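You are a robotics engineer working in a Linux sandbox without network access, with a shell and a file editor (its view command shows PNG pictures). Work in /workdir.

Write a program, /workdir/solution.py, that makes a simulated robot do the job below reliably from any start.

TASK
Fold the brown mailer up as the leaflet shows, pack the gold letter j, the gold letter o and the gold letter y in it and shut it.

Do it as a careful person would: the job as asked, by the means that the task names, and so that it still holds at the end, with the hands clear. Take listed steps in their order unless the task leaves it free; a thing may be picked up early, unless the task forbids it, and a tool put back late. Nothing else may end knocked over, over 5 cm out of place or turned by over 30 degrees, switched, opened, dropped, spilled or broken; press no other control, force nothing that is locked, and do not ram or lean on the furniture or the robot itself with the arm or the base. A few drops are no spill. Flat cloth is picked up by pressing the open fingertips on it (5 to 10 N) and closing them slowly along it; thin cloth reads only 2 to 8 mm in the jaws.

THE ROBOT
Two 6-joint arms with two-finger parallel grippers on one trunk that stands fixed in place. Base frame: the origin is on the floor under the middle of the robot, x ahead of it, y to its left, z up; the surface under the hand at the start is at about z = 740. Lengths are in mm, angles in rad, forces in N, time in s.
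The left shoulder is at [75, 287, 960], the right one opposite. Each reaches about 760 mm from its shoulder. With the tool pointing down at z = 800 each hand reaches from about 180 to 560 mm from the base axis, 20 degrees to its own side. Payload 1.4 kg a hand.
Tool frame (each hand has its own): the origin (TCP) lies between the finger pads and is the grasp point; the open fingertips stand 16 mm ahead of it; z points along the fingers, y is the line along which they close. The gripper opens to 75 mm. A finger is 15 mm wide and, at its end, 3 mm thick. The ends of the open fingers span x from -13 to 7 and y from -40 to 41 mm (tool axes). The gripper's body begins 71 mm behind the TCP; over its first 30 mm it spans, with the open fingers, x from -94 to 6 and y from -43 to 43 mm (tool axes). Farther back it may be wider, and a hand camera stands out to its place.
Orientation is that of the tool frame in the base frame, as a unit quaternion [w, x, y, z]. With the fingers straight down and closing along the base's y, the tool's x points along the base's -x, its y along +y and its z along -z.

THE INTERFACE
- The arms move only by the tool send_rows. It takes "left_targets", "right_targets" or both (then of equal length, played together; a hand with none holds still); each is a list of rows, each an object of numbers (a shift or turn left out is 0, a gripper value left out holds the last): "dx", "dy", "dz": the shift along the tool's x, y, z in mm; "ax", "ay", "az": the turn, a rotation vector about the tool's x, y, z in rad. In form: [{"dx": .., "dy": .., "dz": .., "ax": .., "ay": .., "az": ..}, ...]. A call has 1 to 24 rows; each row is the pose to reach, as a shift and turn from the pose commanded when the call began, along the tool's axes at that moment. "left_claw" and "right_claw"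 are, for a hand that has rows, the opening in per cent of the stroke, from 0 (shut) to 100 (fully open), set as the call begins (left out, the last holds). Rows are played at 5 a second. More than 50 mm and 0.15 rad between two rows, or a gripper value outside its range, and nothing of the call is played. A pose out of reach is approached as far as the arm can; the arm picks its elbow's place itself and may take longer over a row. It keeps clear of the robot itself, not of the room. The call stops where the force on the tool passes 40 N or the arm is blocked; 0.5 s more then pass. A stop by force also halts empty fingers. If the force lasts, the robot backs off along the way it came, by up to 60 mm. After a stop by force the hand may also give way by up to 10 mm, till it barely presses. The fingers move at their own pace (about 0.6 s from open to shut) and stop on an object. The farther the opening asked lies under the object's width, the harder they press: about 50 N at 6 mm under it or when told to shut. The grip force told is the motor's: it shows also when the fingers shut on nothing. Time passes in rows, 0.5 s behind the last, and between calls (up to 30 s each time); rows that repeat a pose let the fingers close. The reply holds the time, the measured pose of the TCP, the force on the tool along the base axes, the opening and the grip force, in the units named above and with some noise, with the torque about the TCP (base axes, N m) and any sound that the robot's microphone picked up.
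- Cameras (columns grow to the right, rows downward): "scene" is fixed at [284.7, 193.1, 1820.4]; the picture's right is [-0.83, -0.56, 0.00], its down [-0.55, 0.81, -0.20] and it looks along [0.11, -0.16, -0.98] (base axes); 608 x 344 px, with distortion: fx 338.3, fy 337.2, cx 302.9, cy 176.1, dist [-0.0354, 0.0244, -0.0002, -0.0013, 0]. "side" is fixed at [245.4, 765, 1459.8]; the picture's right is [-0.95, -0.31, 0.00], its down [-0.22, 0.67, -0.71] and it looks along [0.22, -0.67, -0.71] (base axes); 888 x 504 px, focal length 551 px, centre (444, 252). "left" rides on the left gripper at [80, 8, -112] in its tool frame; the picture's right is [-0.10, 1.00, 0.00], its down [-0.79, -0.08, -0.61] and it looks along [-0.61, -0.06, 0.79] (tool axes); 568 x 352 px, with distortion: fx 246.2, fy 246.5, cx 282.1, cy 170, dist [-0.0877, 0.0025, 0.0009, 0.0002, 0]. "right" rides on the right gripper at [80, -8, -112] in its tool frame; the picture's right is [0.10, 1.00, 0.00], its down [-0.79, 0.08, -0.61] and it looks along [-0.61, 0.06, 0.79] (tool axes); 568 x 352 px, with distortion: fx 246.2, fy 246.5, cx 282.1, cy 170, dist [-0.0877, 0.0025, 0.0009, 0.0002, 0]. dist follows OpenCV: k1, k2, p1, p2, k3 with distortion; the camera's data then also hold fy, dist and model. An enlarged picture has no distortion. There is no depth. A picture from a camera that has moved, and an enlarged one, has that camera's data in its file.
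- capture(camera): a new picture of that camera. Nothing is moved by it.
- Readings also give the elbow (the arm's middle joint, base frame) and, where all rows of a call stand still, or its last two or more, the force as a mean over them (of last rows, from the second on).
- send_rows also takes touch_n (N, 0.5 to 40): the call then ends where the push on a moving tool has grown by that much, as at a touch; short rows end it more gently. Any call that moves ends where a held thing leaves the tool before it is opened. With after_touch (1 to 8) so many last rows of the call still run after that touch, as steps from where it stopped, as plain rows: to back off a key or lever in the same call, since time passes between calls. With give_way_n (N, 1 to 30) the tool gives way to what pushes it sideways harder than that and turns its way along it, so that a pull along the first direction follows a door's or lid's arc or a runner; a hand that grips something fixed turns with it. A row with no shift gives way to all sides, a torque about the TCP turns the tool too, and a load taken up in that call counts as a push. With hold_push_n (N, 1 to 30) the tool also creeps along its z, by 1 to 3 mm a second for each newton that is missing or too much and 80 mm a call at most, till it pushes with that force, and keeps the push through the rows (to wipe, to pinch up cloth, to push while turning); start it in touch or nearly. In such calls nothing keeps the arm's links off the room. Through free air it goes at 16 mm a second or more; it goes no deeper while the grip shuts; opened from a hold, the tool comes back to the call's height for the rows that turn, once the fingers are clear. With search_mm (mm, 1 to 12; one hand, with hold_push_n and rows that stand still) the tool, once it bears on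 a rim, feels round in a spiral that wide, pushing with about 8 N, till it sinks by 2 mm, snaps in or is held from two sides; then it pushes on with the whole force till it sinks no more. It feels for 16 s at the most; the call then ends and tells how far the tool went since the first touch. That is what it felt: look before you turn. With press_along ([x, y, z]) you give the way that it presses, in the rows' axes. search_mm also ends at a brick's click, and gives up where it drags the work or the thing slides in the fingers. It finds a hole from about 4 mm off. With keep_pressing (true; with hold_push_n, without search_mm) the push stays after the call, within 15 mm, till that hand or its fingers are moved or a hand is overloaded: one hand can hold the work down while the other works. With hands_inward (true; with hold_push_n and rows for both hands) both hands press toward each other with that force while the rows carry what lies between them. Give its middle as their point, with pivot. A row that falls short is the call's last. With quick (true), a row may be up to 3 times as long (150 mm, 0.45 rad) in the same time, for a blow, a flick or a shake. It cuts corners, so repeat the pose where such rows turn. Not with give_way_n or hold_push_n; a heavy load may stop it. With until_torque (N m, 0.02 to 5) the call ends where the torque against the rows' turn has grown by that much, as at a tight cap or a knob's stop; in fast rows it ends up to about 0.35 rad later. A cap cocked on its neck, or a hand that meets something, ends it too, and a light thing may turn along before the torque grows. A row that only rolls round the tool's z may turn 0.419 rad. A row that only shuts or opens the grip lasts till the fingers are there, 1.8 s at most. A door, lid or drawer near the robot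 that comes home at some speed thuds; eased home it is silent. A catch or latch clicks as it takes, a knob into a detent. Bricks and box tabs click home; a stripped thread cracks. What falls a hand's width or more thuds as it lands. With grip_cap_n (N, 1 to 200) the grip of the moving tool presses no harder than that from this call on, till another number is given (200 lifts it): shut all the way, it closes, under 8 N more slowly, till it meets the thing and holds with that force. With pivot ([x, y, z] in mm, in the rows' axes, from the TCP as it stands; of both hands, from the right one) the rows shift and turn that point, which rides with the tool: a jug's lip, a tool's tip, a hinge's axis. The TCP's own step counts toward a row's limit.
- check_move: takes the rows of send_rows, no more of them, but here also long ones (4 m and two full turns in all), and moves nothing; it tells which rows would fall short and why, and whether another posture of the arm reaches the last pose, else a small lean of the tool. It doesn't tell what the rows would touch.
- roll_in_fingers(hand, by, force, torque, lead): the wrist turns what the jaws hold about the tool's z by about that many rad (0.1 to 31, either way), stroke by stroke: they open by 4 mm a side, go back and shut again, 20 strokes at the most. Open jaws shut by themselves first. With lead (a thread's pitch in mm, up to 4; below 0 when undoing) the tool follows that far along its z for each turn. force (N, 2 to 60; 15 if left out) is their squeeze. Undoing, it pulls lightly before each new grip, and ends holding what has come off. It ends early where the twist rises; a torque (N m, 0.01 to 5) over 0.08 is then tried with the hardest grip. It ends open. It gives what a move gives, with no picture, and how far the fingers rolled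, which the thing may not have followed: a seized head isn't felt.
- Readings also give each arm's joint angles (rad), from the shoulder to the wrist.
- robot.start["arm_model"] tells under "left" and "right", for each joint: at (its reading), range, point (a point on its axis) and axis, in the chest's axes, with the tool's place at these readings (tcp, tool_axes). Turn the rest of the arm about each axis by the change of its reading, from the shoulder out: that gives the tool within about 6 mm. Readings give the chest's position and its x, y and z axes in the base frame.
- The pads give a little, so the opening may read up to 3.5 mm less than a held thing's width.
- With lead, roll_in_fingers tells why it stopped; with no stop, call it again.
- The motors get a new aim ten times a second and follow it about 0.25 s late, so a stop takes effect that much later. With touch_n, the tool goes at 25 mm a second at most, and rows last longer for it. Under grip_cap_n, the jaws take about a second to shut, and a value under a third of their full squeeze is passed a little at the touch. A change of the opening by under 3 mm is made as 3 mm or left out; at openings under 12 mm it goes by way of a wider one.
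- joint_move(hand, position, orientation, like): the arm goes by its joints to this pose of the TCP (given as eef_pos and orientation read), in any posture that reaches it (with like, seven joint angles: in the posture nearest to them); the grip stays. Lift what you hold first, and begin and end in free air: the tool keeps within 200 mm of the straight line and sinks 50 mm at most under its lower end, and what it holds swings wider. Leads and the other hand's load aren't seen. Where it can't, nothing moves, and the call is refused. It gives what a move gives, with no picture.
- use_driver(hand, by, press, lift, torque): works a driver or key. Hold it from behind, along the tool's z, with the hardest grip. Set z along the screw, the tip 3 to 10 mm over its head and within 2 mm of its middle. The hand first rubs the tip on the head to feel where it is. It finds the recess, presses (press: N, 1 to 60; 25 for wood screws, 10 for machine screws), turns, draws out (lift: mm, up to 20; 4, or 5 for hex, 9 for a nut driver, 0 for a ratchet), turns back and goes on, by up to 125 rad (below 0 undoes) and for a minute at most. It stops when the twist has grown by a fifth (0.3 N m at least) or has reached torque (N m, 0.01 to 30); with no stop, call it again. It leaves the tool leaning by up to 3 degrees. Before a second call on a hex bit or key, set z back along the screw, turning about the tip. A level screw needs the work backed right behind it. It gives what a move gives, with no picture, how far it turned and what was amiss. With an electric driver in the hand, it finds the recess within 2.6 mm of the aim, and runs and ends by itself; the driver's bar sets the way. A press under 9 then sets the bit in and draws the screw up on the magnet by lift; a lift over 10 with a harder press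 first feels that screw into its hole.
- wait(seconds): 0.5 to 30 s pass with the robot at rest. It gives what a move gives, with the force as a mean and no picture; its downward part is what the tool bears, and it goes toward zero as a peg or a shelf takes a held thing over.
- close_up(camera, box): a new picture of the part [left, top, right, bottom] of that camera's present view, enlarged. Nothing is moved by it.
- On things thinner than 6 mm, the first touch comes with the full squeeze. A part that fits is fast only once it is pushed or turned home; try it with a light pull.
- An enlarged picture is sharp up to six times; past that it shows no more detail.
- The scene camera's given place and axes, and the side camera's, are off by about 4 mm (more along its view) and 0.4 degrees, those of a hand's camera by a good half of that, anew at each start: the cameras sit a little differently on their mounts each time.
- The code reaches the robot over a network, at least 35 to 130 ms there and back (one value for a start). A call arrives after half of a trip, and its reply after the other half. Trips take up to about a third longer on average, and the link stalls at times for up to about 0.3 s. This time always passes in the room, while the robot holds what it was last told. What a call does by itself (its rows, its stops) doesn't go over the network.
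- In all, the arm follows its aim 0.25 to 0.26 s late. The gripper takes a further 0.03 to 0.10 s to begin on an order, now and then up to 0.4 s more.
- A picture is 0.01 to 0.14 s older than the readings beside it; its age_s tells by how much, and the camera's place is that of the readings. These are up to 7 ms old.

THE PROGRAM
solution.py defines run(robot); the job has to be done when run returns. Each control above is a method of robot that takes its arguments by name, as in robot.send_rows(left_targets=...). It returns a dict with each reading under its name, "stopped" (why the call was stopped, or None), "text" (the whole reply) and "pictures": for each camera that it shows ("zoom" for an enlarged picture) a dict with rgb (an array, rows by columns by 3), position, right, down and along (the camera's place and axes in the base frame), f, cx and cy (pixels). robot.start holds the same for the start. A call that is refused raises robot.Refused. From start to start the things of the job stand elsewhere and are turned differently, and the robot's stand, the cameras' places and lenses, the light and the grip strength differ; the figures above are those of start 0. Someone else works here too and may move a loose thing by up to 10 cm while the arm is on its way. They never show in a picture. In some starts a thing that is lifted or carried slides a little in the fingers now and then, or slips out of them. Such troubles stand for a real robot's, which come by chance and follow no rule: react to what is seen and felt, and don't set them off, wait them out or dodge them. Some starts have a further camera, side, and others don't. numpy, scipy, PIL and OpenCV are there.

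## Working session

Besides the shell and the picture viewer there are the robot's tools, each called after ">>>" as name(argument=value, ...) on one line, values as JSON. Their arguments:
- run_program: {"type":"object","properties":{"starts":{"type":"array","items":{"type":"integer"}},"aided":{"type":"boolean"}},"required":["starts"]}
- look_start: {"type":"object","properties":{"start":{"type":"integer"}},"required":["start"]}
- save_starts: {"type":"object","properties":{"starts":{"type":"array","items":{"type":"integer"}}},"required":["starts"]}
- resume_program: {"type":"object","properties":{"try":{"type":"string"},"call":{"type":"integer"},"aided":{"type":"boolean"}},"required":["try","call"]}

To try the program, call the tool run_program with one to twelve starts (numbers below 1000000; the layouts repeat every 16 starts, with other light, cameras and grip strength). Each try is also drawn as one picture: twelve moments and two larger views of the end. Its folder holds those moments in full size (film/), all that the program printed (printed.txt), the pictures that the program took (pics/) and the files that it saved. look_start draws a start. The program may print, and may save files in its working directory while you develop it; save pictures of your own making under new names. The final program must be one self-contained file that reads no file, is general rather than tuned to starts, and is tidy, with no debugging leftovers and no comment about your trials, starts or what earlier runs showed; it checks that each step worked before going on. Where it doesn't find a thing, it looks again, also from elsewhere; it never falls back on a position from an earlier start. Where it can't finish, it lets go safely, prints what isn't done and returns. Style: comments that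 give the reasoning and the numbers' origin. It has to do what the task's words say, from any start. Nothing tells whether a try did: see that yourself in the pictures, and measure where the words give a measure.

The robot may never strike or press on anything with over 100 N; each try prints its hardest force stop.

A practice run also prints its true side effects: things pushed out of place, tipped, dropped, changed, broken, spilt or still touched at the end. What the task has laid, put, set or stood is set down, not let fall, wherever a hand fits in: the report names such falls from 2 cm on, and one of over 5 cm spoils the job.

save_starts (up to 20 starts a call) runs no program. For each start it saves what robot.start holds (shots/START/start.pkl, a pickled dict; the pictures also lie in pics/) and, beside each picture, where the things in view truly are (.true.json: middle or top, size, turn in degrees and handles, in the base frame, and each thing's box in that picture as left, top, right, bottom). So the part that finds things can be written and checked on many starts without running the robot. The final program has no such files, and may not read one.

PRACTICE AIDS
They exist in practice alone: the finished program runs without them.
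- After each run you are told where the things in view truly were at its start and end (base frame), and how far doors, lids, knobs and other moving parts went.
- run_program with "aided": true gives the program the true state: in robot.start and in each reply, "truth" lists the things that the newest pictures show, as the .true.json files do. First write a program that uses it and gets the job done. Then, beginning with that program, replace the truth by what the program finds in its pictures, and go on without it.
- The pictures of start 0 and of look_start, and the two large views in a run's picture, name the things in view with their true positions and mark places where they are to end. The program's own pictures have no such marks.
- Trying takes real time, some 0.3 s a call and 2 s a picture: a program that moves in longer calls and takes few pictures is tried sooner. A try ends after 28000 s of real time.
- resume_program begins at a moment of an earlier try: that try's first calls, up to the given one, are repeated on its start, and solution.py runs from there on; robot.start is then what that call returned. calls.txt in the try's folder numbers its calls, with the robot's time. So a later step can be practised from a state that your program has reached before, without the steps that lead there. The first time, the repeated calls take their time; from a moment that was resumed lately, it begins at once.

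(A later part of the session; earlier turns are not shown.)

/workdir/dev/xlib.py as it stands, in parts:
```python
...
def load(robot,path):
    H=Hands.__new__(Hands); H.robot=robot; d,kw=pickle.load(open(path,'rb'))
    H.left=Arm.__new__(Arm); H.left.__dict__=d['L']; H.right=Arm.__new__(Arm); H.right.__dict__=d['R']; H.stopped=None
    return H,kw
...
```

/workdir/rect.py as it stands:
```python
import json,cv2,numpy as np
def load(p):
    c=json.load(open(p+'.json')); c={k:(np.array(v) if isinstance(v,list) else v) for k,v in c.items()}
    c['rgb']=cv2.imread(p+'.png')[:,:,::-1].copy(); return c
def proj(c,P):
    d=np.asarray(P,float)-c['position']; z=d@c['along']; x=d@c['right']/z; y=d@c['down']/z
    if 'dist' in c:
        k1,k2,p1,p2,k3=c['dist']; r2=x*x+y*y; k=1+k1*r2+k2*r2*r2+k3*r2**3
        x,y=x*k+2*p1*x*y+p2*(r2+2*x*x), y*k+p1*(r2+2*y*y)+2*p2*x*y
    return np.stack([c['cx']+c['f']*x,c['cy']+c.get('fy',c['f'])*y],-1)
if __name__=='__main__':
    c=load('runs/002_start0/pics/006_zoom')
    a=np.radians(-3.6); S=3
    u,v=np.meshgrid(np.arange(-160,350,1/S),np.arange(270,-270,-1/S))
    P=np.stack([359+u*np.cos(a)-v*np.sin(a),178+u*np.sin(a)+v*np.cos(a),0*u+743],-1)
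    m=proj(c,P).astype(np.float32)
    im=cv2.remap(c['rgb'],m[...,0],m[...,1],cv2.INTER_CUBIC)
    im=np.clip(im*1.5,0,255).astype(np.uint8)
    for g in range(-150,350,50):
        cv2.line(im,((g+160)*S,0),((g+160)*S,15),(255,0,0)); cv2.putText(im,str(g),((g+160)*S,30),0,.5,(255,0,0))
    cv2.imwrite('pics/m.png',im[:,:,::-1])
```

```bash
cd /workdir/dev && cat k4_arm.py
```

```text
from k3_vision import *  # DEV

# --------------------------------------------------------------------------
# Where a hand truly is.  The motors' readings are off by an offset in each
# joint, a shift and tilt of the arm's root and some sag under the hand's
# weight; the camera also sits a little off on its mount.
# --------------------------------------------------------------------------

#                      joint offsets (rad)                    root (mm, rad)       sag (rad / N m)
ERROR_MEAN = np.r_[0, 0, 0, 0, 0, 0, 0, 0, 0, 0, -0.015, 0.006, 0.011, 0.010, np.zeros(6)]
ERROR_SPREAD = np.r_[0.012, 0.012, 0.03, 0.06, 0.03, 0.04, 15, 5, 4, 0.008, 0.008, 0.005, 0.005, 0.005,
                     2.5, 2.5, 2.5, 0.004, 0.004, 0.004]


def sag_torques(side, q):
    """Gravity's torque (N m) on elbow, wrist pitch and wrist yaw, from rough link masses."""
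    points, tool = arm_points(side, q)
    pitch_axis = rz(q[0])[:, 1]
    yaw_axis = rz(q[0]) @ ry(q[1] + q[2] + q[3])[:, 0]
    masses = [((points[1] + points[2]) / 2, 0.85), ((points[2] + points[3]) / 2, 0.46),
              (apply(tool, [-44, 0, -131]), 0.35), (apply(tool, [-40, 0, -95]), 0.55)]
    return np.array([sum(-9.81e-3 * kg * (axis[0] * (at - joint)[1] - axis[1] * (at - joint)[0])
                         for at, kg in masses[k:])
                     for k, (axis, joint) in enumerate(zip((pitch_axis, pitch_axis, yaw_axis), points[1:]))])


def true_tool(side, errors, read):
    q = inverse(side, read)[0]
    bent = q + errors[:6]
    bent[2:5] += errors[11:14] * sag_torques(side, q)
    root = pose(arm_root(side))
    return root @ twist(np.r_[errors[6:11], 0]) @ inv(root) @ forward(side, bent) @ inv(forward(side, q)) @ read


STIFFNESS = np.array([85.0, 85.0, 80.0, 12.0, 12.0, 11.0])      # N m / rad, from give against felt force


def pressed(side, tool, force, point):
    """The pose to command so that the soft arm, held at tool, pushes with force (N) at point."""
    q = inverse(side, tool)[0]
    here = forward(side, q)
    local = apply(inv(here), point)
    torques = np.array([(apply(forward(side, q + 1e-5 * step), local) - point) @ force / 1e-2 for step in np.eye(6)])
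    return forward(side, q + torques / STIFFNESS) @ inv(here) @ tool


class Arm:
    def __init__(self, hand, start):
        self.hand, self.side = hand, 1 if hand == "left" else -1
        self.errors = ERROR_MEAN.copy()
        self.sightings = []
        self.take(start)
        self.command = self.read.copy()
        self.mount = inv(self.read) @ camera_pose(start["pictures"][hand])

    def take(self, reply):
        self.read = pose(reply[self.hand + "_eef_pos"], from_quaternion(reply[self.hand + "_orientation"]))
        self.force = np.array(reply[self.hand + "_wrist_force"], float)
        self.width = reply[self.hand + "_width"]

    @property
    def tool(self):
        return true_tool(self.side, self.errors, self.read)

    @property
    def aim(self):
        return true_tool(self.side, self.errors, self.command)

    def reading_for(self, tool):
        read = tool
        for _ in range(4):
            read = twist(untwist(tool @ inv(true_tool(self.side, self.errors, read)) @ read))
        return read

    def margin(self, tool):
        """Room to the nearest limit: of a joint in rad, or of the beam in units of 150 mm."""
        read = self.reading_for(tool)
        return min(inverse(self.side, read)[1], beam_clearance(self.side, read) / 150)

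    def camera(self, picture, errors=None):
        """True pose of the hand's camera when it took the picture."""
        errors = self.errors if errors is None else errors
        return true_tool(self.side, errors, camera_pose(picture) @ inv(self.mount)) @ self.mount @ twist(errors[14:])

    def add_sighting(self, picture, box, view, information):
        """Refit the errors to all views of the mailer so far."""
        scatter = np.diag([0.4, 0.4, 0.4, 0.0015, 0.0015, 0.0015]) ** 2      # play in the joints
        weight = np.linalg.cholesky(np.linalg.inv(np.linalg.inv(information) + scatter)).T
        self.sightings.append(({k: picture[k] for k in ("position", "right", "down", "along")}, box, view, weight))

        def misfit(x):
            errors = ERROR_MEAN + x * ERROR_SPREAD
            return np.concatenate([x] + [w @ untwist(inv(self.camera(p, errors)) @ b @ inv(v))
                                         for p, b, v, w in self.sightings])

        fit = least_squares(misfit, (self.errors - ERROR_MEAN) / ERROR_SPREAD, loss="soft_l1", f_scale=2.5,
                            max_nfev=6)
        self.errors = ERROR_MEAN + fit.x * ERROR_SPREAD


FINGERTIP = 16.0                       # ahead of the TCP
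DOWN = np.diag([-1.0, 1.0, -1.0])      # fingers down, closing along y, camera toward the robot


def attitude(heading, lean=0.0, bank=0.0):
    """Tool axes from degrees: the heading of the fingers' slanted edge, the fingertips' lean
    toward that heading, and their lean to the left of it."""
    return rz(heading * DEG) @ rx(bank * DEG) @ ry(-lean * DEG) @ DOWN


def tip_at(point, axes, x=0.0, y=0.0):
    """The tool's pose that puts the fingertips' point (x, y in tool axes) at a place."""
    return pose(np.asarray(point, float) - axes @ [x, y, FINGERTIP], axes)


def beam_clearance(side, tool):
    """Distance that the robot's own check leaves between the hand and the beam that carries the arms."""
    balls = np.array([[85, 18 * side, -150, 53], [-6, -45, -49, 57], [-6, 45, -49, 57], [-55, 13 * side, -59, 113]])
    at = apply(tool, balls[:, :3])
    return (np.hypot(np.maximum(at[:, 0] - 130, 0), np.maximum(np.abs(at[:, 2] - 825) - 25, 0)) - balls[:, 3]).min()


def wrist_clearance(one, other):
    """Distance to spare before the robot's own check stops the two wrists, 135 mm apart."""
    axis = [[-46, 0, z] for z in (-160, -178, -195)]
    return np.linalg.norm(apply(one, axis)[:, None] - apply(other, axis), axis=2).min() - 135


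class Unfinished(Exception):
    """A step did not work and cannot be made good."""


class Hands:
    """Moves both arms through true poses; keeps the commanded poses that rows count from."""

    def __init__(self, robot):
        self.robot = robot
        self.left, self.right = Arm("left", robot.start), Arm("right", robot.start)
        self.stopped = None

    def take(self, reply):
        self.left.take(reply)
        self.right.take(reply)
        self.reply = reply
        return reply

    def picture(self, camera):
        return self.robot.capture(camera=camera)["pictures"][camera]

    def jump(self, arm, tool):
        read = arm.reading_for(tool)
        self.take(self.robot.joint_move(hand=arm.hand, position=read[:3, 3].tolist(),
                                        orientation=to_quaternion(read[:3, :3])))
        arm.command = read

    def swing_path(self, arm, tool):
        """Poses from where the hand is to tool, evenly spaced in the joints, so that none is out of range."""
        start, end = (inverse(arm.side, read)[0] for read in (arm.command, arm.reading_for(tool)))
        shares = np.linspace(0, 1, int(np.abs(end - start).max() / 0.25) + 2)[1:-1]
        return [true_tool(arm.side, arm.errors, forward(arm.side, start + k * (end - start))) for k in shares] + [tool]

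    def move(self, paths, speed=150.0, claws=None, rest=0, **options):
        """paths: {arm: [true tool poses]}, all of one length; speed in mm/s."""
        arms = list(paths)
        rows = {arm: [] for arm in arms}
        last = {arm: arm.aim for arm in arms}
        for goals in zip(*paths.values()):
            count = 1
            for arm, goal in zip(arms, goals):
                step = untwist(inv(last[arm]) @ goal)
                count = max(count, np.linalg.norm(step[:3]) / min(speed / 5, 45),
                            np.linalg.norm(step[3:]) / min(speed / 800, 0.135))
            count = int(np.ceil(count))
            for arm, goal in zip(arms, goals):
                rows[arm] += [arm.reading_for(between(last[arm], goal, (k + 1) / count)) for k in range(count)]
                last[arm] = goal
        for arm in arms:
            rows[arm] += rows[arm][-1:] * rest
        for first in range(0, len(rows[arms[0]]), 24):
            call = dict(options)
            for arm in arms:
                steps = [untwist(inv(arm.command) @ row) for row in rows[arm][first:first + 24]]
                call[arm.hand + "_targets"] = [dict(zip(("dx", "dy", "dz", "ax", "ay", "az"), s.tolist()))
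                                               for s in steps]
                if claws and arm in claws and first == 0:
                    call[arm.hand + "_claw"] = float(np.clip(claws[arm] / 0.75, 0, 100))
            reply = self.take(self.robot.send_rows(**call))
            self.stopped = reply["stopped"] or next((f"{key}: {reply[key]}" for key in reply if "out of reach" in key), None)
            if self.stopped:
                for arm in (self.left, self.right) if reply["stopped"] else arms:
                    arm.command = arm.read.copy()
                return False
            for arm in arms:
                arm.command = rows[arm][first:first + 24][-1]
        return True
```

```bash
cd /workdir/dev && cat k5_job.py xlib.py mk.sh
```

```text
from k4_arm import *  # DEV

U, V = np.array([1.0, 0, 0]), np.array([0, 1.0, 0])


def up(tool, height):
    return shifted(tool, [0, 0, height])


def crease_turn(name, degrees):
    """The motion that turns a panel about its crease, with its parent lying flat."""
    _, point, axis, _ = PANELS[name]
    return hinge(np.array([*point, CARD / 2]), (*axis, 0), degrees * DEG)


class Work:
    """Motions of the hands, given in the mailer's frame."""

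    def __init__(self, hands, box):
        self.hands, self.left, self.right = hands, hands.left, hands.right
        self.box = box
        self.angles = {}
        self.note = lambda *a, **k: None  # DEV

    def go(self, arm, tools, speed=100.0, jaws=None, **options):
        tools = tools if isinstance(tools, list) else [tools]
        return self.hands.move({arm: [self.box @ tool for tool in tools]}, speed,
                               None if jaws is None else {arm: jaws}, **options)

    def where(self, arm):
        return inv(self.box) @ arm.tool

    def bearing(self, arm, tool, newtons, point=None, sideways=(0, 0, 0)):
        """The pose to command so that the hand stays at tool and bears down with that force."""
        tool = self.box @ tool
        point = apply(tool, [0, 0, FINGERTIP]) if point is None else apply(self.box, point)
        return inv(self.box) @ pressed(arm.side, tool, newtons * self.box[:3, :3] @ (np.array([0, 0, -1]) + sideways), point)

    def travel(self, arm, tool, jaws=None):
        self.hands.move({arm: self.hands.swing_path(arm, self.box @ tool)}, 220,
                        None if jaws is None else {arm: jaws}, grip_cap_n=200)

    def park(self, arm):
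        self.travel(arm, inv(self.box) @ pose([170, 540 * arm.side, 1000], attitude(50 * arm.side)))

    def choose(self, arm, choices, plan, enough=0.15):
        """The first choice whose poses all leave the arm some room, or else the one that leaves most."""
        other = (self.right if arm is self.left else self.left).aim
        best = (-np.inf, None)
        for choice in choices:
            room = min(min(arm.margin(self.box @ tool), wrist_clearance(self.box @ tool, other) / 150)
                       for tool in plan(choice))
            best = max(best, (room, choice), key=lambda entry: entry[0])
            if room > enough:
                break
        return best[1]

    def hold_down(self, arm, point, banks=(40, 25, 10)):
        def plan(choice):
            tool = tip_at(point, attitude(0, choice[0], -arm.side * choice[1]), x=5 * np.sign(choice[0]))
            return [up(tool, 70), up(tool, 8), self.bearing(arm, up(tool, 2), 12)]

        path = plan(self.choose(arm, [(lean, bank) for bank in banks for lean in (10, 22, 34, 0, -12)], plan))
        self.travel(arm, path[0], jaws=0)
        self.go(arm, path[1:])
        self.note("hold")  # DEV

    def lift_off(self, arm, height=90):
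        self.go(arm, [up(self.where(arm), 4), up(self.where(arm), height)], 150)

    def straddle(self, name, u, length, turn=52):
        arm, side = self.left, name[1]
        crease = abs(PANELS[name][1][1])
        opening = min(length + 4, 75)
        foot = np.array([u, side * (crease + length - opening), CARD])

        def plan(lean):
            axes = attitude(0, lean, -side * np.degrees(CARD / opening))
            tool = tip_at([u, side * (crease + length), 0], axes, x=6 * np.sign(lean), y=side * opening / 2)
            near = [shifted(tool, [0, side * out, z]) for out, z in ((12, 70), (12, 8), (12, -1), (-3, -1))]
            return near + [self.bearing(arm, crease_turn(name, a) @ tool, 20, foot) for a in np.linspace(0, turn, 6)]

        path = plan(self.choose(arm, (15, 22, 30, 38, 8, 0, -8), plan))
        self.travel(arm, path[0], jaws=opening)
        self.go(arm, path[1])
        self.go(arm, path[2:5], 40)
        self.go(arm, path[4], jaws=0, grip_cap_n=7.5, rest=1)
        self.note("grip")  # DEV
        self.go(arm, path[5:], 70)
        self.note("raised", name)  # DEV
        self.go(arm, path[-1], jaws=75, grip_cap_n=200, rest=1)
        self.go(arm, [up(self.where(arm), 8), up(self.where(arm), 30)])
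        self.travel(arm, up(path[0], 15))
        self.angles[name] = 20
        self.note("free", name)  # DEV

    def fold_ear(self, arm, name):
        side = name[1]
        u = 88 if name[0] == "back ear" else -84

        def plan(choice):
            lean, bank, end_bank = choice

            def finger(angle, radius, below, up_finger=0):
                axes = attitude(0, lean, -side * np.interp(angle, (60, 130), (bank, end_bank)))
                point = apply(crease_turn(name, angle), [u, side * (EAR_V + radius), CARD / 2 - below])
                return tip_at(point + up_finger * axes[:, 2], axes)

            scoop = [finger(a, EAR_END - EAR_V, 0, 12) for a in (18, 27, 36, 45, 55)]
            beside = shifted(scoop[0], [0, side * 18, 0])
            return ([up(beside, 70), beside] + scoop
                    + [finger(a, 45, 4.5) for a in (75, 100, 120, 140, 160, 172, 183, 160, 135, 110, 85, 70)]
                    + [up(finger(70, 52, 4.5), 50)])

        path = plan(self.choose(arm, [(lean, *banks) for banks in ((22, 0), (12, -10), (40, 40))
                                      for lean in (15, 25, 35, 5, -5)], plan))
        self.travel(arm, path[0], jaws=0)
        self.go(arm, path[1:7], 70)
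        self.note("scooped", name)  # DEV
        self.go(arm, path[7:14], 80, rest=1)
        self.note("over", name)  # DEV
        self.go(arm, path[14:], 100)
        self.angles[name] = 89
        self.note("free", name)  # DEV

    def ear_grip(self, name, wall_angle, lean, reach=(44, 48)):
        """Tool pose with the jaws on a standing ear."""
        wall = PANELS[name][0]
        u = WALL_U + reach[0]
        point = apply(crease_turn(wall, wall_angle), [u if wall == "back" else -u, name[1] * EAR_V, reach[1]])
        return pose(point, attitude(0, lean))

    def slide(self, arm, tool, goal):
        """Carry the mailer over the table, gripped at tool, until its frame is at goal."""
        start = self.box
        self.hands.move({arm: [between(start, goal, k) @ tool for k in np.linspace(0, 1, 6)[1:]]}, 70, rest=1)
        self.box = goal

    def pinch(self, arm, tool, above):
        self.travel(arm, above, jaws=34)
        self.go(arm, tool, 100)
        self.go(arm, tool, jaws=0, grip_cap_n=25, rest=1)
        self.note("pinch")  # DEV

    def let_go(self, arm, height=75):
        self.go(arm, self.where(arm), jaws=30, grip_cap_n=200)
        self.lift_off(arm, height)

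    def raise_wall(self, wall, enough):
        """Pinch the wall's left ear and turn the hand with it about the crease.  The wrist has 50 to 60 degrees
        for that; each stroke leaves the wall higher, and the last one keeps hold of it."""
        arm, way = self.left, 1 if wall == "back" else -1
        for stroke in range(6):
            start = self.angles.get(wall, 0)

            def plan(choice):
                lean, turn = choice
                grip = self.ear_grip((wall + " ear", 1), start, lean, (54, 34))
                above = pose(grip[:3, 3] + [0, 0, 50], attitude(0, lean + 8 * way))
                return [above] + [crease_turn(wall, a) @ grip for a in np.linspace(0, turn, 6)]

            def last_lean(angle):
                return np.interp(angle, (50, 90), (48, 56) if wall == "back" else (-44, -26))

            choices = [(last_lean(start + turn) - way * (turn + spare), turn)
                       for turn in np.arange(min(93 - start, 72), 20, -3) for spare in (0, 4, 8, 12)]
            lean, turn = self.choose(arm, choices, plan, 0.05)
            path = plan((lean, turn))
            self.pinch(arm, path[1], path[0])
            self.go(arm, path[2:], 60, rest=1)
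            top = self.angles[wall] = start + turn
            self.note("wall %d+%d lean %d" % (start, turn, lean), "box", wall, "lid", (wall + " ear", 1))  # DEV
            if top >= enough:
                return
            rest = self.angles[wall] = 0.6 * (top - 15) - (7 if wall == "back" else 0)
            self.go(arm, [crease_turn(wall, a - start) @ path[1] for a in np.linspace(top, rest, 5)], 70)
            self.let_go(arm, 50)
        raise Unfinished(f"the {wall} wall could not be raised")

    def flap_point(self, side, angles, along, below):
        """A point on the side flap's inner wall, at a distance along it from its crease."""
        place = panel_poses(dict(zip((("outer", side), ("rim", side), ("inner", side)), angles)))["inner", side]
        return apply(place, [0, side * (INNER_V + along), CARD / 2 - below])

    def raise_flap(self, arm, peak):
        side = arm.side
        rest = 0.6 * (peak - 15) - 2

        def plan(lean):
            def finger(angles, along, below, up_finger=0):
                axes = attitude(0, lean, -side * 42)
                return tip_at(self.flap_point(side, angles, along, below) + up_finger * axes[:, 2], axes)

            scoop = [finger(a, 70, 0, 14) for a in ((0, 0, 15), (3, 1, 20), (10, 4, 24), (20, 8, 28))]
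            beside = shifted(scoop[0], [0, side * 28, 0])
            push = [finger((a, 5 + a / 8, 27 + a / 10), 48, 4.5) for a in np.linspace(35, peak, 4)]
            back = [finger(a, 48, 4.5) for a in ((peak - 20, 10, 28), (rest + 3, 4, 22), (rest - 8, 0, 18))]
            return [up(beside, 70), beside] + scoop + push + back + [shifted(back[-1], [0, side * 45, 20]),
                                                                     shifted(back[-1], [0, side * 45, 80])]

        path = plan(self.choose(arm, (10, 20, 30, 0), plan))
        self.travel(arm, path[0], jaws=0)
        self.go(arm, path[1:6], 70)
        self.note("scooped", *[(n, side) for n in ("outer", "rim", "inner")])  # DEV
        self.go(arm, path[6:10], 90)
        self.note("flap up", "box", *[(n, side) for n in ("outer", "rim", "inner")])  # DEV
        self.go(arm, path[10:], 120)
        self.angles.update({("outer", side): rest, ("rim", side): 1, ("inner", side): 22})
        self.note("free", *[(n, side) for n in ("outer", "rim", "inner")])  # DEV

    def prop_walls(self):
        """The left hand raises each wall in turn; the right hand's fingers take it over, lying across its ear."""
        holder, helper = self.right, self.left
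        axes = attitude(-90, -38)
        edge = np.array([-27, 0, -1])

        def finger(angle, tilt, newtons):
            spot = apply(crease_turn("front", angle), [-WALL_U - 70.9, -EAR_V, 27])
            tool = hinge(spot, V, -tilt * DEG) @ pose(spot - axes @ (edge + [0, -35.5, 0]), axes)
            return self.bearing(holder, tool, newtons, spot + [0 if tilt else 35, 0, 0])

        self.raise_wall("front", 74)
        angle = self.angles["front"]
        self.travel(holder, up(finger(angle, 10, 0), 45), jaws=66)
        self.go(holder, [up(finger(angle, 10, 0), 10), finger(angle, 10, 7)], 50, rest=1)
        self.note("front held", "box", "front", ("front ear", -1))  # DEV
        self.let_go(helper, 50)
        self.go(holder, [finger(a, 10, 9) for a in np.linspace(angle, 92, 4)], 40, rest=1)
        self.angles["front"] = 90
        self.note("front up", "box", "front", ("front ear", -1))  # DEV
        self.raise_wall("back", 86)
        self.go(holder, finger(92, 0, 16), 30, rest=1)
        for _ in range(2):
            self.note("both held", "box", "front", "back", ("front ear", -1), ("back ear", -1))  # DEV
            here = self.where(holder)
            self.go(holder, self.bearing(holder, here, 16, apply(here, edge)), 30, rest=1)
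        self.let_go(helper, 100)
        self.angles["back"] = 90
        self.go(helper, shifted(self.where(helper), [0, 110, 15]), 150)
        self.note("helper off", "box", "front", "back", "lid", ("front ear", 1), ("back ear", 1))  # DEV

    def roll_flap(self, arm, side):
        names = [(n, side) for n in ("outer", "rim", "inner")]

        def hand(angles, along, opening, bank, down=0.0, inward=0.0):
            spot = self.flap_point(side, angles, along, 1.5) - 22 * U
            tool = tip_at(spot, attitude(0, 16, -side * bank), y=-side * (opening / 2 + 1.5))
            return self.bearing(arm, tool, 1, spot, [0, -side * inward, 1 - down])

        start = shifted(hand((38, 1, 19), 19, 34, 26), [0, side * 22, 0])
        self.travel(arm, up(start, 100), jaws=34)
        self.go(arm, [start] + [hand((a, 2, 21), 19, 34, 26) for a in (55, 72, 86)], 80)
        for angles, newtons in (((90, 8, 28), 3), ((90, 15, 35), 6), ((90, 25, 41), 8), ((90, 40, 42), 8), ((90, 55, 42), 8)):
            total = (angles[1] + angles[2]) * DEG
            self.angles.update(dict(zip(names, angles)))
            self.go(arm, hand(angles, 18, 34, 26, newtons * np.sin(total), newtons * np.cos(total)), 50, rest=2)
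            self.note("roll", *names)  # DEV
        for rim, inner, along, bank, down in ((70, 43, 19, 24, 8), (88, 44, 22, 16, 8), (85, 55, 40, 8, 1), (80, 72, 62, 0, 0)):
            lead = self.flap_point(side, (90, rim, inner), along, 1.5)
            opening = (SIDE_V + 1 - side * lead[1]) / np.cos(bank * DEG)
            self.angles.update(dict(zip(names, (90, rim, inner))))
            self.go(arm, hand((90, rim, inner), along, opening, bank, down), 50, jaws=opening, rest=1)
            self.note("fold", *names)  # DEV
        for cap in (12, 25, 50):
            self.go(arm, tip_at([-22, side * 95, 15], attitude(0, 16)), jaws=0, grip_cap_n=cap, rest=3)
            self.note("shut", "box", *names)  # DEV
from k5_job import *  # DEV
import pickle, time, os
np.set_printoptions(precision=1,suppress=True,linewidth=200)
SHORT={'front wall':'F','back wall':'B','lid':'Lid','tuck flap':'Tk','front ear':'fe','back ear':'be','outer wall':'o','wall top':'t','inner wall':'i','lid wing':'w'}
def tstate(truth,only=None):
    out=[]
    for t in truth or []:
        n=t['name'].replace('brown mailer ','')
        if 'now' in t:
            p=''
            if n.startswith('left '): p='L';n=n[5:]
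            if n.startswith('right '): p='R';n=n[6:]
            out.append('%s%s=%.0f'%(p,SHORT[n],t['now']))
        elif n=='brown mailer': out.insert(0,'box%s y%.0f t%.0f'%([int(x) for x in t['centre']],t['yaw']+90,t['tilt']))
    if only: out=[o for o in out if o.split('=')[0].split('[')[0] in only.split()]
    return ' '.join(out[:1]+sorted(out[1:]))
def truth_box(truth):
    T={t['name']:t for t in truth}; c=np.array(T['brown mailer']['centre'])
    return pose([c[0],c[1],TABLE],rz((T['brown mailer']['yaw']+90)*DEG))
def calibrate0(H,box):
    for arm,other in((H.left,H.right),(H.right,H.left)):
        s=arm.side
        H.jump(other,pose([200,-s*520,1000],DOWN))
        n=0
        for (hd,ln,bk,du,dv,dist) in [(-20,0,0,30,0,300),(-70,10,0,0,40,260),(20,-15,15,40,-40,280),(-45,25,-15,0,-40,260),(-30,-20,0,40,60,250),(-60,-10,20,40,-60,270),(0,15,-15,0,-80,260),(-40,0,0,0,-100,260),(-40,20,0,0,-60,300)]:
            R=attitude(hd*s,ln,bk*s); look=R@[-.35,0,.94]
            cam=apply(box,[du,-dv*s,0])-look*dist
            T=pose(cam-R@[80,0,-112],R)
            if arm.margin(T)<.1 or T[2,3]<830: continue
            H.jump(arm,T); H.take(H.robot.wait(seconds=.5)); p=H.picture(arm.hand)
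            v0=inv(arm.camera(p))@box
            view,info,sup=fit_flat_blank(p,v0,(25,15,8,4,3))
            e=untwist(inv(arm.camera(p)@inv(arm.tool)@arm.tool)@box@inv(view))
            if sup>50: arm.add_sighting(p,box,view,info); n+=1
            print(arm.hand,sup,'innov',e[:3],np.degrees(e[3:]))
            if n>=6: break
        H.jump(arm,pose([200,s*520,1000],DOWN))
def save(H,name,**kw):
    r=H.robot; H.robot=None; rep=H.reply; H.reply=None
    pickle.dump((dict(L=H.left.__dict__,R=H.right.__dict__),kw),open(name+'.pkl','wb')); H.robot=r; H.reply=rep
def load(robot,path):
    H=Hands.__new__(Hands); H.robot=robot; d,kw=pickle.load(open(path,'rb'))
    H.left=Arm.__new__(Arm); H.left.__dict__=d['L']; H.right=Arm.__new__(Arm); H.right.__dict__=d['R']; H.stopped=None
    return H,kw
def zoom(H,cam,P,half,start=None):
    c=CAMS[cam]; u=pixels(c,apply(inv(camera_pose(c)),P)); h,w=c['rgb'].shape[:2]
    hp=half*c['f']/np.linalg.norm(np.array(P)-c['position'])
    b=[max(u[0]-hp*w/h,0),max(u[1]-hp,0),min(u[0]+hp*w/h,w),min(u[1]+hp,h)]
    return H.robot.close_up(camera=cam,box=[float(x) for x in b])
CAMS={}
def _tipat(P,R,y=0.,x=0.):
    return pose(np.asarray(P,float)-R@[x,y,16],R)
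def look(H,P=None,half=150,cams=('side',)):
    tr=[]
    for c in cams:
        r=zoom(H,c,P,half) if P is not None else H.robot.capture(camera=c)
        tr+=[t for t in r['truth'] if t['name'] not in [a['name'] for a in tr]]
    return tstate(tr)
def extra(r):
    known=('time_s','left_eef','left_ori','left_wrist','left_ft','left_wid','left_grasp','left_joint a','left_elbow','right_eef','right_ori','right_wrist','right_ft','right_wid','right_grasp','right_joint a','right_elbow','chest','left joints allow','right joints allow')
    return ' | '.join(l for l in r['text'].split('\n') if l and not l.startswith(known))
def chk(H,arm,T):
    s=untwist(inv(arm.command)@arm.reading_for(T))
    r=H.robot.check_move(**{arm.hand+'_targets':[dict(zip(("dx", "dy", "dz", "ax", "ay", "az"), s.tolist()))]})
    return r['text']
LOG=[]
def log(H):
    for a in (H.left,H.right):
        LOG.append((a.side,a.command.copy(),a.read.copy(),a.force.copy(),np.array(H.reply[a.hand+'_ft_torque'])))
def dump(): pickle.dump(LOG,open('log.pkl','wb'))

CODE={'front':'F','back':'B','lid':'Lid','tuck':'Tk','front ear':'fe','back ear':'be','outer':'o','rim':'t','inner':'i','wing':'w'}
def code(n): return CODE[n] if isinstance(n,str) and n in CODE else n if isinstance(n,str) else ('L' if n[1]>0 else 'R')+CODE[n[0]]
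def begin(robot,path,call=None):
    H,kw=load(robot,path); CAMS.update(kw['cams']); W=Work(H,kw['box']); W.angles=kw.get('angles',{})
    if getattr(robot,'dry',0) is True:
        robot.work=W
        if os.environ.get('CARD'): W.bearing=lambda arm,tool,*a,**k: tool
    W.calls=call or kw.get('calls',38)
    class Count:
        def __getattr__(s,n):
            f=getattr(robot,n)
            if not callable(f) or n=='Refused': return f
            def g(**k):
                W.calls+=1; r=f(**k)
                for h in('left','right'):
                    if h+'_targets' in k: W.last=h
                if 'click' in r['text'].lower() or r['stopped'] or 'out of reach' in r['text']: print('  *',W.calls,extra(r)[:160])
                return r
            return g
    H.robot=Count()
    def note(tag,*names,arm=None):
        a=arm or getattr(H,W.last); names=' '.join(code(n) for n in names)
        print(tag,a.hand[0],'tip',apply(W.where(a),[0,0,16]).round(),'F',(W.box[:3,:3].T@a.force).round(),'w',a.width,tstate(H.reply['truth'],names) if names else '')
    W.note=note
    return W
def keep(W,name):
    save(W.hands,name,box=W.box,cams=CAMS,angles=W.angles,calls=W.calls); print('== kept',name,'call',W.calls)
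def truebox(W):
    r=W.hands.robot.capture(camera='scene')
    if r['truth']:
        b=truth_box(r['truth']); print('box off',untwist(inv(W.box)@b)[[0,1,5]]*[1,1,57.3],tstate(r['truth'])); W.box=b
def snap(W,P=(0,0,40),half=150,cam='side'):
    r=zoom(W.hands,cam,apply(W.box,P),half); print('snap',tstate(r['truth']))
def tab(W,side):
    n='left' if side>0 else 'right'
    T={t['name'].replace('brown mailer ',''):t.get('now') for t in W.hands.reply['truth'] or []}
    a=[T.get(n+k) for k in(' outer wall',' wall top',' inner wall')]
    if None in a: return str(a)
    p=W.flap_point(side,a,75.6,0); return '%s tab v%.1f z%.1f g%.0f w%.1f'%(a,abs(p[1]),p[2],W.hands.reply[W.last+'_grasp_force'],getattr(W.hands,W.last).width)
def handzoom(W,arm,P,half=47):
    H=W.hands; H.take(H.robot.wait(seconds=.5)); p=H.picture(arm.hand)
    for q in P:
        c=np.clip(pixels(p,apply(inv(arm.camera(p))@W.box,q)),[half+1,half*.62+1],[566-half,350-half*.62])
        H.robot.close_up(camera=arm.hand,box=[float(x) for x in (c[0]-half,c[1]-half*.62,c[0]+half,c[1]+half*.62)])
#!/bin/bash
# mk.sh xN.py [pkl]: build a dev solution (keeps DEV notes) and dry-run it
cd /workdir/dev; cat $(ls k[0-9]_*.py) xlib.py $1 | grep -v '^from [kx][0-9l].*# DEV$' > ../solution.py
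python3 dry.py ${START:-10} ${2:-$(grep -o "/workdir/runs/[^']*pkl" $1 | head -1)}
```

>>> resume_program(try="runs/030_start10", call=234, aided=true)

```text
start 10: the program ran to its end; ended at 493 s after 17 calls; force stops 0; side effects: joy box right front ear is still touched; joy box right back ear is still touched; picture: runs/038_start10/film.png
truly, at the start (base frame, mm): brown mailer middle [358.0, 60.0, 741.0], turned -82.0 degrees; gold letter j middle [638.0, -323.0, 757.0], turned -109.0 degrees; brown mailer inside top [362.0, 60.0, 743.0], turned -82.0 degrees; gold letter o middle [554.0, -295.0, 757.0], turned -109.0 degrees; gold letter y middle [471.0, -267.0, 757.0], turned -109.0 degrees; brown mailer front wall middle [260.0, 46.0, 741.0], turned to 0.0 degrees (shut 90.0, open 0.0); brown mailer right front ear middle [278.0, -75.0, 741.0], turned to 0.0 degrees (shut 90.0, open 0.0); brown mailer right outer wall middle [376.0, -75.0, 741.0], turned to 0.0 degrees (shut 90.0, open 0.0); brown mailer left front ear middle [245.0, 168.0, 741.0], turned to -0.0 degrees (shut 90.0, open 0.0); brown mailer right wall top middle [382.0, -116.0, 741.0], turned to 0.0 degrees (shut 90.0, open 0.0); brown mailer left outer wall middle [340.0, 194.0, 741.0], turned to 0.0 degrees (shut 90.0, open 0.0); brown mailer back wall middle [456.0, 73.0, 741.0], turned to -0.0 degrees (shut 90.0, open 0.0); brown mailer right back ear middle [471.0, -49.0, 741.0], turned to 0.0 degrees (shut 90.0, open 0.0); brown mailer right inner wall middle [387.0, -156.0, 741.0], turned to 0.0 degrees (shut 90.0, open 0.0); brown mailer left wall top middle [335.0, 235.0, 741.0], turned to 0.0 degrees (shut 90.0, open 0.0); brown mailer left back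 ear middle [439.0, 194.0, 741.0], turned to 0.0 degrees (shut 90.0, open 0.0)
truly, at the end (base frame, mm): brown mailer middle [379.0, 181.0, 742.0], turned -65.0 degrees; gold letter j middle [638.0, -323.0, 757.0], turned -109.0 degrees; brown mailer inside top [383.0, 183.0, 743.0], turned -65.0 degrees; gold letter o middle [554.0, -295.0, 757.0], turned -109.0 degrees; gold letter y middle [471.0, -267.0, 757.0], turned -109.0 degrees; brown mailer left front ear middle [309.0, 253.0, 778.0], turned to 89.6 degrees (shut 90.0, open 0.0); brown mailer left inner wall middle [341.0, 264.0, 781.0], turned to 94.5 degrees (shut 90.0, open 0.0); brown mailer left outer wall middle [338.0, 271.0, 780.0], turned to 89.7 degrees (shut 90.0, open 0.0); brown mailer left wall top middle [339.0, 267.0, 818.0], turned to 84.9 degrees (shut 90.0, open 0.0); brown mailer right back ear middle [450.0, 108.0, 777.0], turned to 87.6 degrees (shut 90.0, open 0.0); brown mailer right front ear middle [388.0, 82.0, 778.0], turned to 93.3 degrees (shut 90.0, open 0.0); brown mailer left back ear middle [370.0, 281.0, 778.0], turned to 89.6 degrees (shut 90.0, open 0.0); brown mailer right lid wing middle [483.0, 102.0, 876.0], turned to -1.3 degrees (shut 90.0, open 0.0); brown mailer right outer wall middle [435.0, 59.0, 751.0], turned to 15.7 degrees (shut 90.0, open 0.0); brown mailer front wall middle [323.0, 155.0, 779.0], turned to 90.3 degrees (shut 90.0, open 0.0); brown mailer back wall middle [434.0, 207.0, 780.0], turned to 90.9 degrees (shut 90.0, open 0.0)
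truly, parts that move: brown mailer front wall turns from 90 (shut) to 0 (open) degrees: 0 at the start, 0 to 90.3 on the way, 90.3 at the end; brown mailer right front ear turns from 90 (shut) to 0 (open) degrees: 0 at the start, 0 to 95.1 on the way, 93.3 at the end; brown mailer right outer wall turns from 90 (shut) to 0 (open) degrees: 0 at the start, 0 to 15.7 on the way, 15.7 at the end; brown mailer left front ear turns from 90 (shut) to 0 (open) degrees: -0 at the start, -0 to 90 on the way, 89.6 at the end; brown mailer right wall top turns from 90 (shut) to 0 (open) degrees: 0 at the start, 0 to 0 on the way, 0 at the end; brown mailer left outer wall turns from 90 (shut) to 0 (open) degrees: 0 at the start, 0 to 90.4 on the way, 89.7 at the end; brown mailer back wall turns from 90 (shut) to 0 (open) degrees: -0 at the start, -0 to 91 on the way, 90.9 at the end; brown mailer right back ear turns from 90 (shut) to 0 (open) degrees: 0 at the start, 0 to 90.8 on the way, 87.6 at the end
open [89.9, 69.4, 109.3] tab v90.2 z3.3 g0 w17.8
shut b-3.5 [89.9, 70.6, 109.5] tab v92.0 z3.2 g60 w8.9
 bank 0 b-0.5 F3 [89.9, 73.9, 106.3] tab v92.0 z2.8 g60 w8.5
 bank 4 b2.6 F4 [90.3, 76.0, 104.2] tab v92.0 z2.5 g60 w8.9
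 bank 8 b5.8 F10 [90.3, 77.7, 102.6] tab v92.0 z2.3 g60 w9.2
 bank 13 b8.6 F21 [90.4, 79.0, 101.3] tab v92.0 z2.2 g60 w10.0
open [89.8, 77.8, 101.5] tab v90.7 z2.4 g0 w18.1
  * 245 left_mean force: [3.93, -4.13, 0.58] | right_mean force: [0.85, 0.88, 14.11] | heard: click, click
shut b-3.5 [89.7, 80.1, 100.2] tab v92.0 z2.1 g60 w9.2
 bank 0 b-0.7 F5 [89.7, 82.9, 97.5] tab v92.1 z1.8 g60 w8.5
 bank 4 b2.1 F5 [90.3, 84.1, 96.3] tab v92.1 z1.6 g60 w8.5
 bank 8 b5.2 F10 [90.3, 85.7, 94.7] tab v92.0 z1.4 g60 w9.2
 bank 13 b8.9 F20 [90.4, 87.1, 93.3] tab v92.0 z1.2 g60 w10.0
open [89.7, 84.9, 94.5] tab v90.7 z1.5 g0 w30.0
== kept f call 251
```

```bash
cd /workdir/dev && cat x15.py; cat dry.py; cat clr.py
```

```text
from xlib import *  # DEV
def run(robot):
    W=begin(robot,'/workdir/runs/033_start10/f.pkl'); L,R=W.left,W.right; H=W.hands
    W.travel(L,tip_at([-24,80,112],attitude(80,0)),jaws=75)
    handzoom(W,L,[(-32,91,3),(32,91,3)])
    print(tab(W,1))
"""Dry run of solution.py on a perfect kinematic robot: reach margins, hand-hand and hand-card clearance."""
import sys,pickle,runpy,os,traceback,builtins
sys.path.insert(0,'/workdir/dev')
from k4_arm import *
def hand_sdf(P,w):
    x,y,z=P.T; a=np.abs(y)-w/2
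    th=np.maximum(3+(16-z)*.152,6.5+(-7-z)*.44)
    fin=np.max([-a,(a-th)*.92,z-16,x-7,((-6-x)*71+(z-16)*88)/113,-68-z,-94-x],0)
    box=lambda c,h: np.linalg.norm(np.maximum(np.abs(P-c)-h,0),axis=1)+np.minimum((np.abs(P-c)-h).max(1),0)
    mot=np.maximum(np.hypot(x+44,y)-32,np.abs(z+150)-70)
    return fin,np.min([box([-44,0,-76],[50,45,8]),mot,box([86,0,-120],[16,22,15]),box([30,0,-122],[50,12,7])],0)
def hand_pts(w):
    p=[]
    for s in(1,-1):
        for z in np.arange(16,-69,-7.):
            th=max(3+(16-z)*.152,6.5+(-7-z)*.44)
            for x in np.linspace(max(-6-(16-z)*88/71,-94),7,6): p+=[[x,s*w/2,z],[x,s*(w/2+th),z]]
    p+=[[x,y,z] for x in np.linspace(-94,6,6) for y in(-45,0,45) for z in(-68,-84)]
    p+=[[-44+32*np.cos(a),32*np.sin(a),z] for a in np.arange(8)*.785 for z in np.arange(-90,-230,-20)]
    p+=[[x,y,z] for x in(20,45,70,102) for y in(-20,20) for z in(-105,-135)]
    return np.array(p)
def samples(c):
    c=np.array(c,np.float32); g=np.array([(u,v) for u in np.arange(c[:,0].min(),c[:,0].max(),4) for v in np.arange(c[:,1].min(),c[:,1].max(),4) if cv2.pointPolygonTest(c,(float(u),float(v)),False)>=0])
    e=np.concatenate([np.linspace(a,b,int(np.linalg.norm(b-a)/3)+2) for a,b in zip(c,np.roll(c,-1,0))])
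    g=np.r_[g,e]; return np.c_[g,np.full(len(g),1.5)]
SAMP={n:samples(p[3]) for n,p in PANELS.items()}
class Refused(Exception): pass
WORST={}
class Fake:
    Refused=Refused; dry=True; work=None
    def __init__(s,start,reads):
        s.start=start; s.T=reads; s.n=0; s.w={'left':75,'right':75}
    def rep(s):
        s.n+=1
        r=dict(stopped=None,text='',truth=[],pictures={c:p for c,p in s.start['pictures'].items()},time_s=s.n); r['pictures']['zoom']=r['pictures']['scene']
        for h,T in s.T.items():
            r.update({h+'_eef_pos':T[:3,3].tolist(),h+'_orientation':to_quaternion(T[:3,:3]),h+'_wrist_force':[0,0,0],h+'_ft_torque':[0,0,0],h+'_width':s.w[h],h+'_grasp_force':0})
        return r
    def flag(s,kind,val,info=''):
        fr=tuple(f.lineno for f in traceback.extract_stack() if f.filename.endswith('solution.py') and f.name not in('move','go','g','travel','run','<module>'))
        nm=[f.name for f in traceback.extract_stack() if f.filename.endswith('solution.py') and f.name not in('move','go','g')][-1]
        k=(getattr(s.work,'stage',''),nm,fr[-1:],kind)
        if k not in WORST or val<WORST[k][0]: WORST[k]=(val,s.n,info)
    def chk(s,h,T):
        side=1 if h=='left' else -1; oh='left' if h=='right' else 'right'
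        q,m=inverse(side,T); b=beam_clearance(side,T); o=s.T[oh]; w=np.array([[-46,0,z] for z in(-160,-178,-195)])
        d=np.linalg.norm(apply(T,w)[:,None]-apply(o,w)[None],axis=2).min()-135
        if m<.07: s.flag(h[0]+' joint',m*100,q.round(2))
        if b<5: s.flag(h[0]+' beam',b)
        if d<10: s.flag(h[0]+' wrists',d)
        W=s.work
        if W is None: return
        A,B=(W.left,W.right) if side>0 else (W.right,W.left)
        Tt,Ot=true_tool(side,A.errors,T),true_tool(-side,B.errors,o)
        if np.linalg.norm(Tt[:3,3]-Ot[:3,3])<400:
            d=np.min(hand_sdf(apply(inv(Ot)@Tt,hand_pts(s.w[h])),s.w[oh]))
            if d<12: s.flag(h[0]+' hands',d)
        P=apply(Tt,hand_pts(s.w[h])); low=P[hand_pts(s.w[h])[:,2]<-30][:,2].min()-TABLE
        if low<5 and apply(Tt,[0,0,16])[2]>TABLE-2.5: s.flag(h[0]+' table',low)
        if os.environ.get('CARD'):
            for n,M in panel_poses(W.angles).items():
                if n=='floor' or abs(M[2,2]-1)<1e-6 and abs(M[2,3])<1e-3: continue
                P=apply(inv(Tt)@W.box@M,SAMP[n]); f,bd=hand_sdf(P,s.w[h]); f=np.where(P[:,2]>-12,99,f)
                d=min(f.min(),bd.min())
                if d<1.5: s.flag(h[0]+' card '+str(n),d)
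    def joint_move(s,hand,position,orientation):
        s.T[hand]=pose(position,from_quaternion(orientation)); s.chk(hand,s.T[hand]); return s.rep()
    def send_rows(s,**k):
        T0=dict(s.T); hs=[h for h in s.T if h+'_targets' in k]
        for h in hs:
            if h+'_claw' in k: s.w[h]=k[h+'_claw']*.75
        for i in range(len(k[hs[0]+'_targets'])):
            for h in hs:
                row=k[h+'_targets'][i]; s.T[h]=T0[h]@twist(np.array([row.get(a,0) for a in('dx','dy','dz','ax','ay','az')],float))
            for h in hs: s.chk(h,s.T[h])
        return s.rep()
    def __getattr__(s,n): return lambda **k:s.rep()
st=pickle.load(open(f'/workdir/shots/{sys.argv[1]}/start.pkl','rb'))
d=pickle.load(open(sys.argv[2],'rb'))[0]
os.chdir('/tmp'); sys.stdout=open(os.devnull,'w')
F=Fake(st,{'left':d['L']['command'],'right':d['R']['command']})
runpy.run_path('/workdir/solution.py')['run'](F)
for k,v in WORST.items(): print('!!',k[0],k[1],*k[2],k[3],'%.0f'%v[0],'call',v[1],v[2],file=sys.stderr)
print('dry ok, calls',F.n,file=sys.stderr)
from k5_job import *
def hand_sdf(P,w):
    x,y,z=P.T; a=np.abs(y)-w/2
    th=np.maximum(3+(16-z)*.152,6.5+(-7-z)*.44)
    fin=np.max([-a,(a-th)*.92,z-16,x-7,((-6-x)*71+(z-16)*88)/113,-68-z,-94-x],0)
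    box=lambda c,h: np.linalg.norm(np.maximum(np.abs(P-c)-h,0),axis=1)+np.minimum((np.abs(P-c)-h).max(1),0)
    mot=np.maximum(np.hypot(x+44,y)-32,np.abs(z+150)-70)
    return fin,np.min([box([-44,0,-76],[50,45,8]),mot,box([86,0,-120],[16,22,15]),box([30,0,-122],[50,12,7])],0)
def hand_pts(w):
    p=[]
    for s in(1,-1):
        for z in np.arange(16,-69,-7.):
            th=max(3+(16-z)*.152,6.5+(-7-z)*.44)
            for x in np.linspace(max(-6-(16-z)*88/71,-94),7,6): p+=[[x,s*w/2,z],[x,s*(w/2+th),z]]
    p+=[[x,y,z] for x in np.linspace(-94,6,6) for y in(-45,0,45) for z in(-68,-84)]
    p+=[[-44+32*np.cos(a),32*np.sin(a),z] for a in np.arange(8)*.785 for z in np.arange(-90,-230,-20)]
    p+=[[x,y,z] for x in(20,45,70,102) for y in(-20,20) for z in(-105,-135)]
    return np.array(p)
def samples(c):
    c=np.array(c,np.float32); g=np.array([(u,v) for u in np.arange(c[:,0].min(),c[:,0].max(),4) for v in np.arange(c[:,1].min(),c[:,1].max(),4) if cv2.pointPolygonTest(c,(float(u),float(v)),False)>=0])
    e=np.concatenate([np.linspace(a,b,int(np.linalg.norm(b-a)/3)+2) for a,b in zip(c,np.roll(c,-1,0))])
    g=np.r_[g,e]; return np.c_[g,np.full(len(g),1.5)]
SAMP={n:samples(p[3]) for n,p in PANELS.items()}

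def clear(T,w,ang,skip=(),detail=False):
    """T in box frame"""
    best=(apply(T,hand_pts(w))[hand_pts(w)[:,2]<-20][:,2].min(),'table')
    for n,M in panel_poses(ang).items():
        if n in skip: continue
        P=apply(inv(T)@M,SAMP[n]); f,bd=hand_sdf(P,w); f=np.where(P[:,2]>-4,99,f)
        best=min(best,(min(f.min(),bd.min()),str(n)))
    return best if detail else best[0]
def m(side,T): return min(inverse(side,T)[1],beam_clearance(side,T)/150)
EARS={(n,s):90 for n in('front ear','back ear') for s in(1,-1)}
```

```bash
cd /workdir; cat top16.py | head -30; cat mont.py; ls shots/10/pics; python3 -c "
import json
for t in json.load(open('shots/10/pics/000_scene.true.json')):
    if 'letter' in t['name'] or 'inside' in t['name'] or 'board' in t['name']: print(t)
"
```

```text
from rect import *
ims=[]
for s in range(16):
    c=load(f'shots/{s}/pics/000_scene'); S=.42
    # x up, y left
    y,x=np.meshgrid(np.arange(650,-650,-1/S),np.arange(1000,50,-1/S))
    m=proj(c,np.stack([x,y,0*x+740],-1)).astype(np.float32)
    im=cv2.remap(c['rgb'],m[...,0],m[...,1],cv2.INTER_CUBIC)
    for g in range(100,1000,100):
        r=int((1000-g)*S); cv2.line(im,(0,r),(8,r),(255,0,0)); cv2.putText(im,str(g//100),(9,r+3),0,.35,(255,0,0))
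    for g in range(-600,601,100):
        r=int((650-g)*S); cv2.line(im,(r,0),(r,8),(255,0,0)); cv2.putText(im,str(g//100),(r-4,18),0,.35,(255,0,0))
    cv2.putText(im,str(s),(im.shape[1]-30,im.shape[0]-8),0,.6,(255,255,0),2)
    ims.append(im)
cv2.imwrite('pics/m.png',np.vstack([np.hstack(ims[i:i+4]) for i in range(0,16,4)])[:,:,::-1])
import sys
from PIL import Image, ImageDraw
def mont(files,out,cols=2,w=None):
    ims=[Image.open(f).convert('RGB') for f in files]
    if w: ims=[m.resize((w,int(m.height*w/m.width)),Image.LANCZOS) for m in ims]
    W=max(m.width for m in ims);H=max(m.height for m in ims)
    rows=(len(ims)+cols-1)//cols
    M=Image.new('RGB',(W*cols,H*rows))
    for i,m in enumerate(ims):
        ImageDraw.Draw(m).text((3,3),files[i].split('/')[-1],fill=(255,255,0))
        M.paste(m,((i%cols)*W,(i//cols)*H))
    M.save(out)
if __name__=='__main__':
    mont(sys.argv[4:],sys.argv[1],int(sys.argv[2]),int(sys.argv[3]) or None)
000_left.json
000_left.png
000_left.true.json
000_right.json
000_right.png
000_right.true.json
000_scene.json
000_scene.png
000_scene.true.json
000_side.json
000_side.png
000_side.true.jsonTraceback (most recent call last):
  File "<string>", line 4, in <module>
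    if 'letter' in t['name'] or 'inside' in t['name'] or 'board' in t['name']: print(t)
                   ~^^^^^^^^
TypeError: string indices must be integers, not 'str'
```

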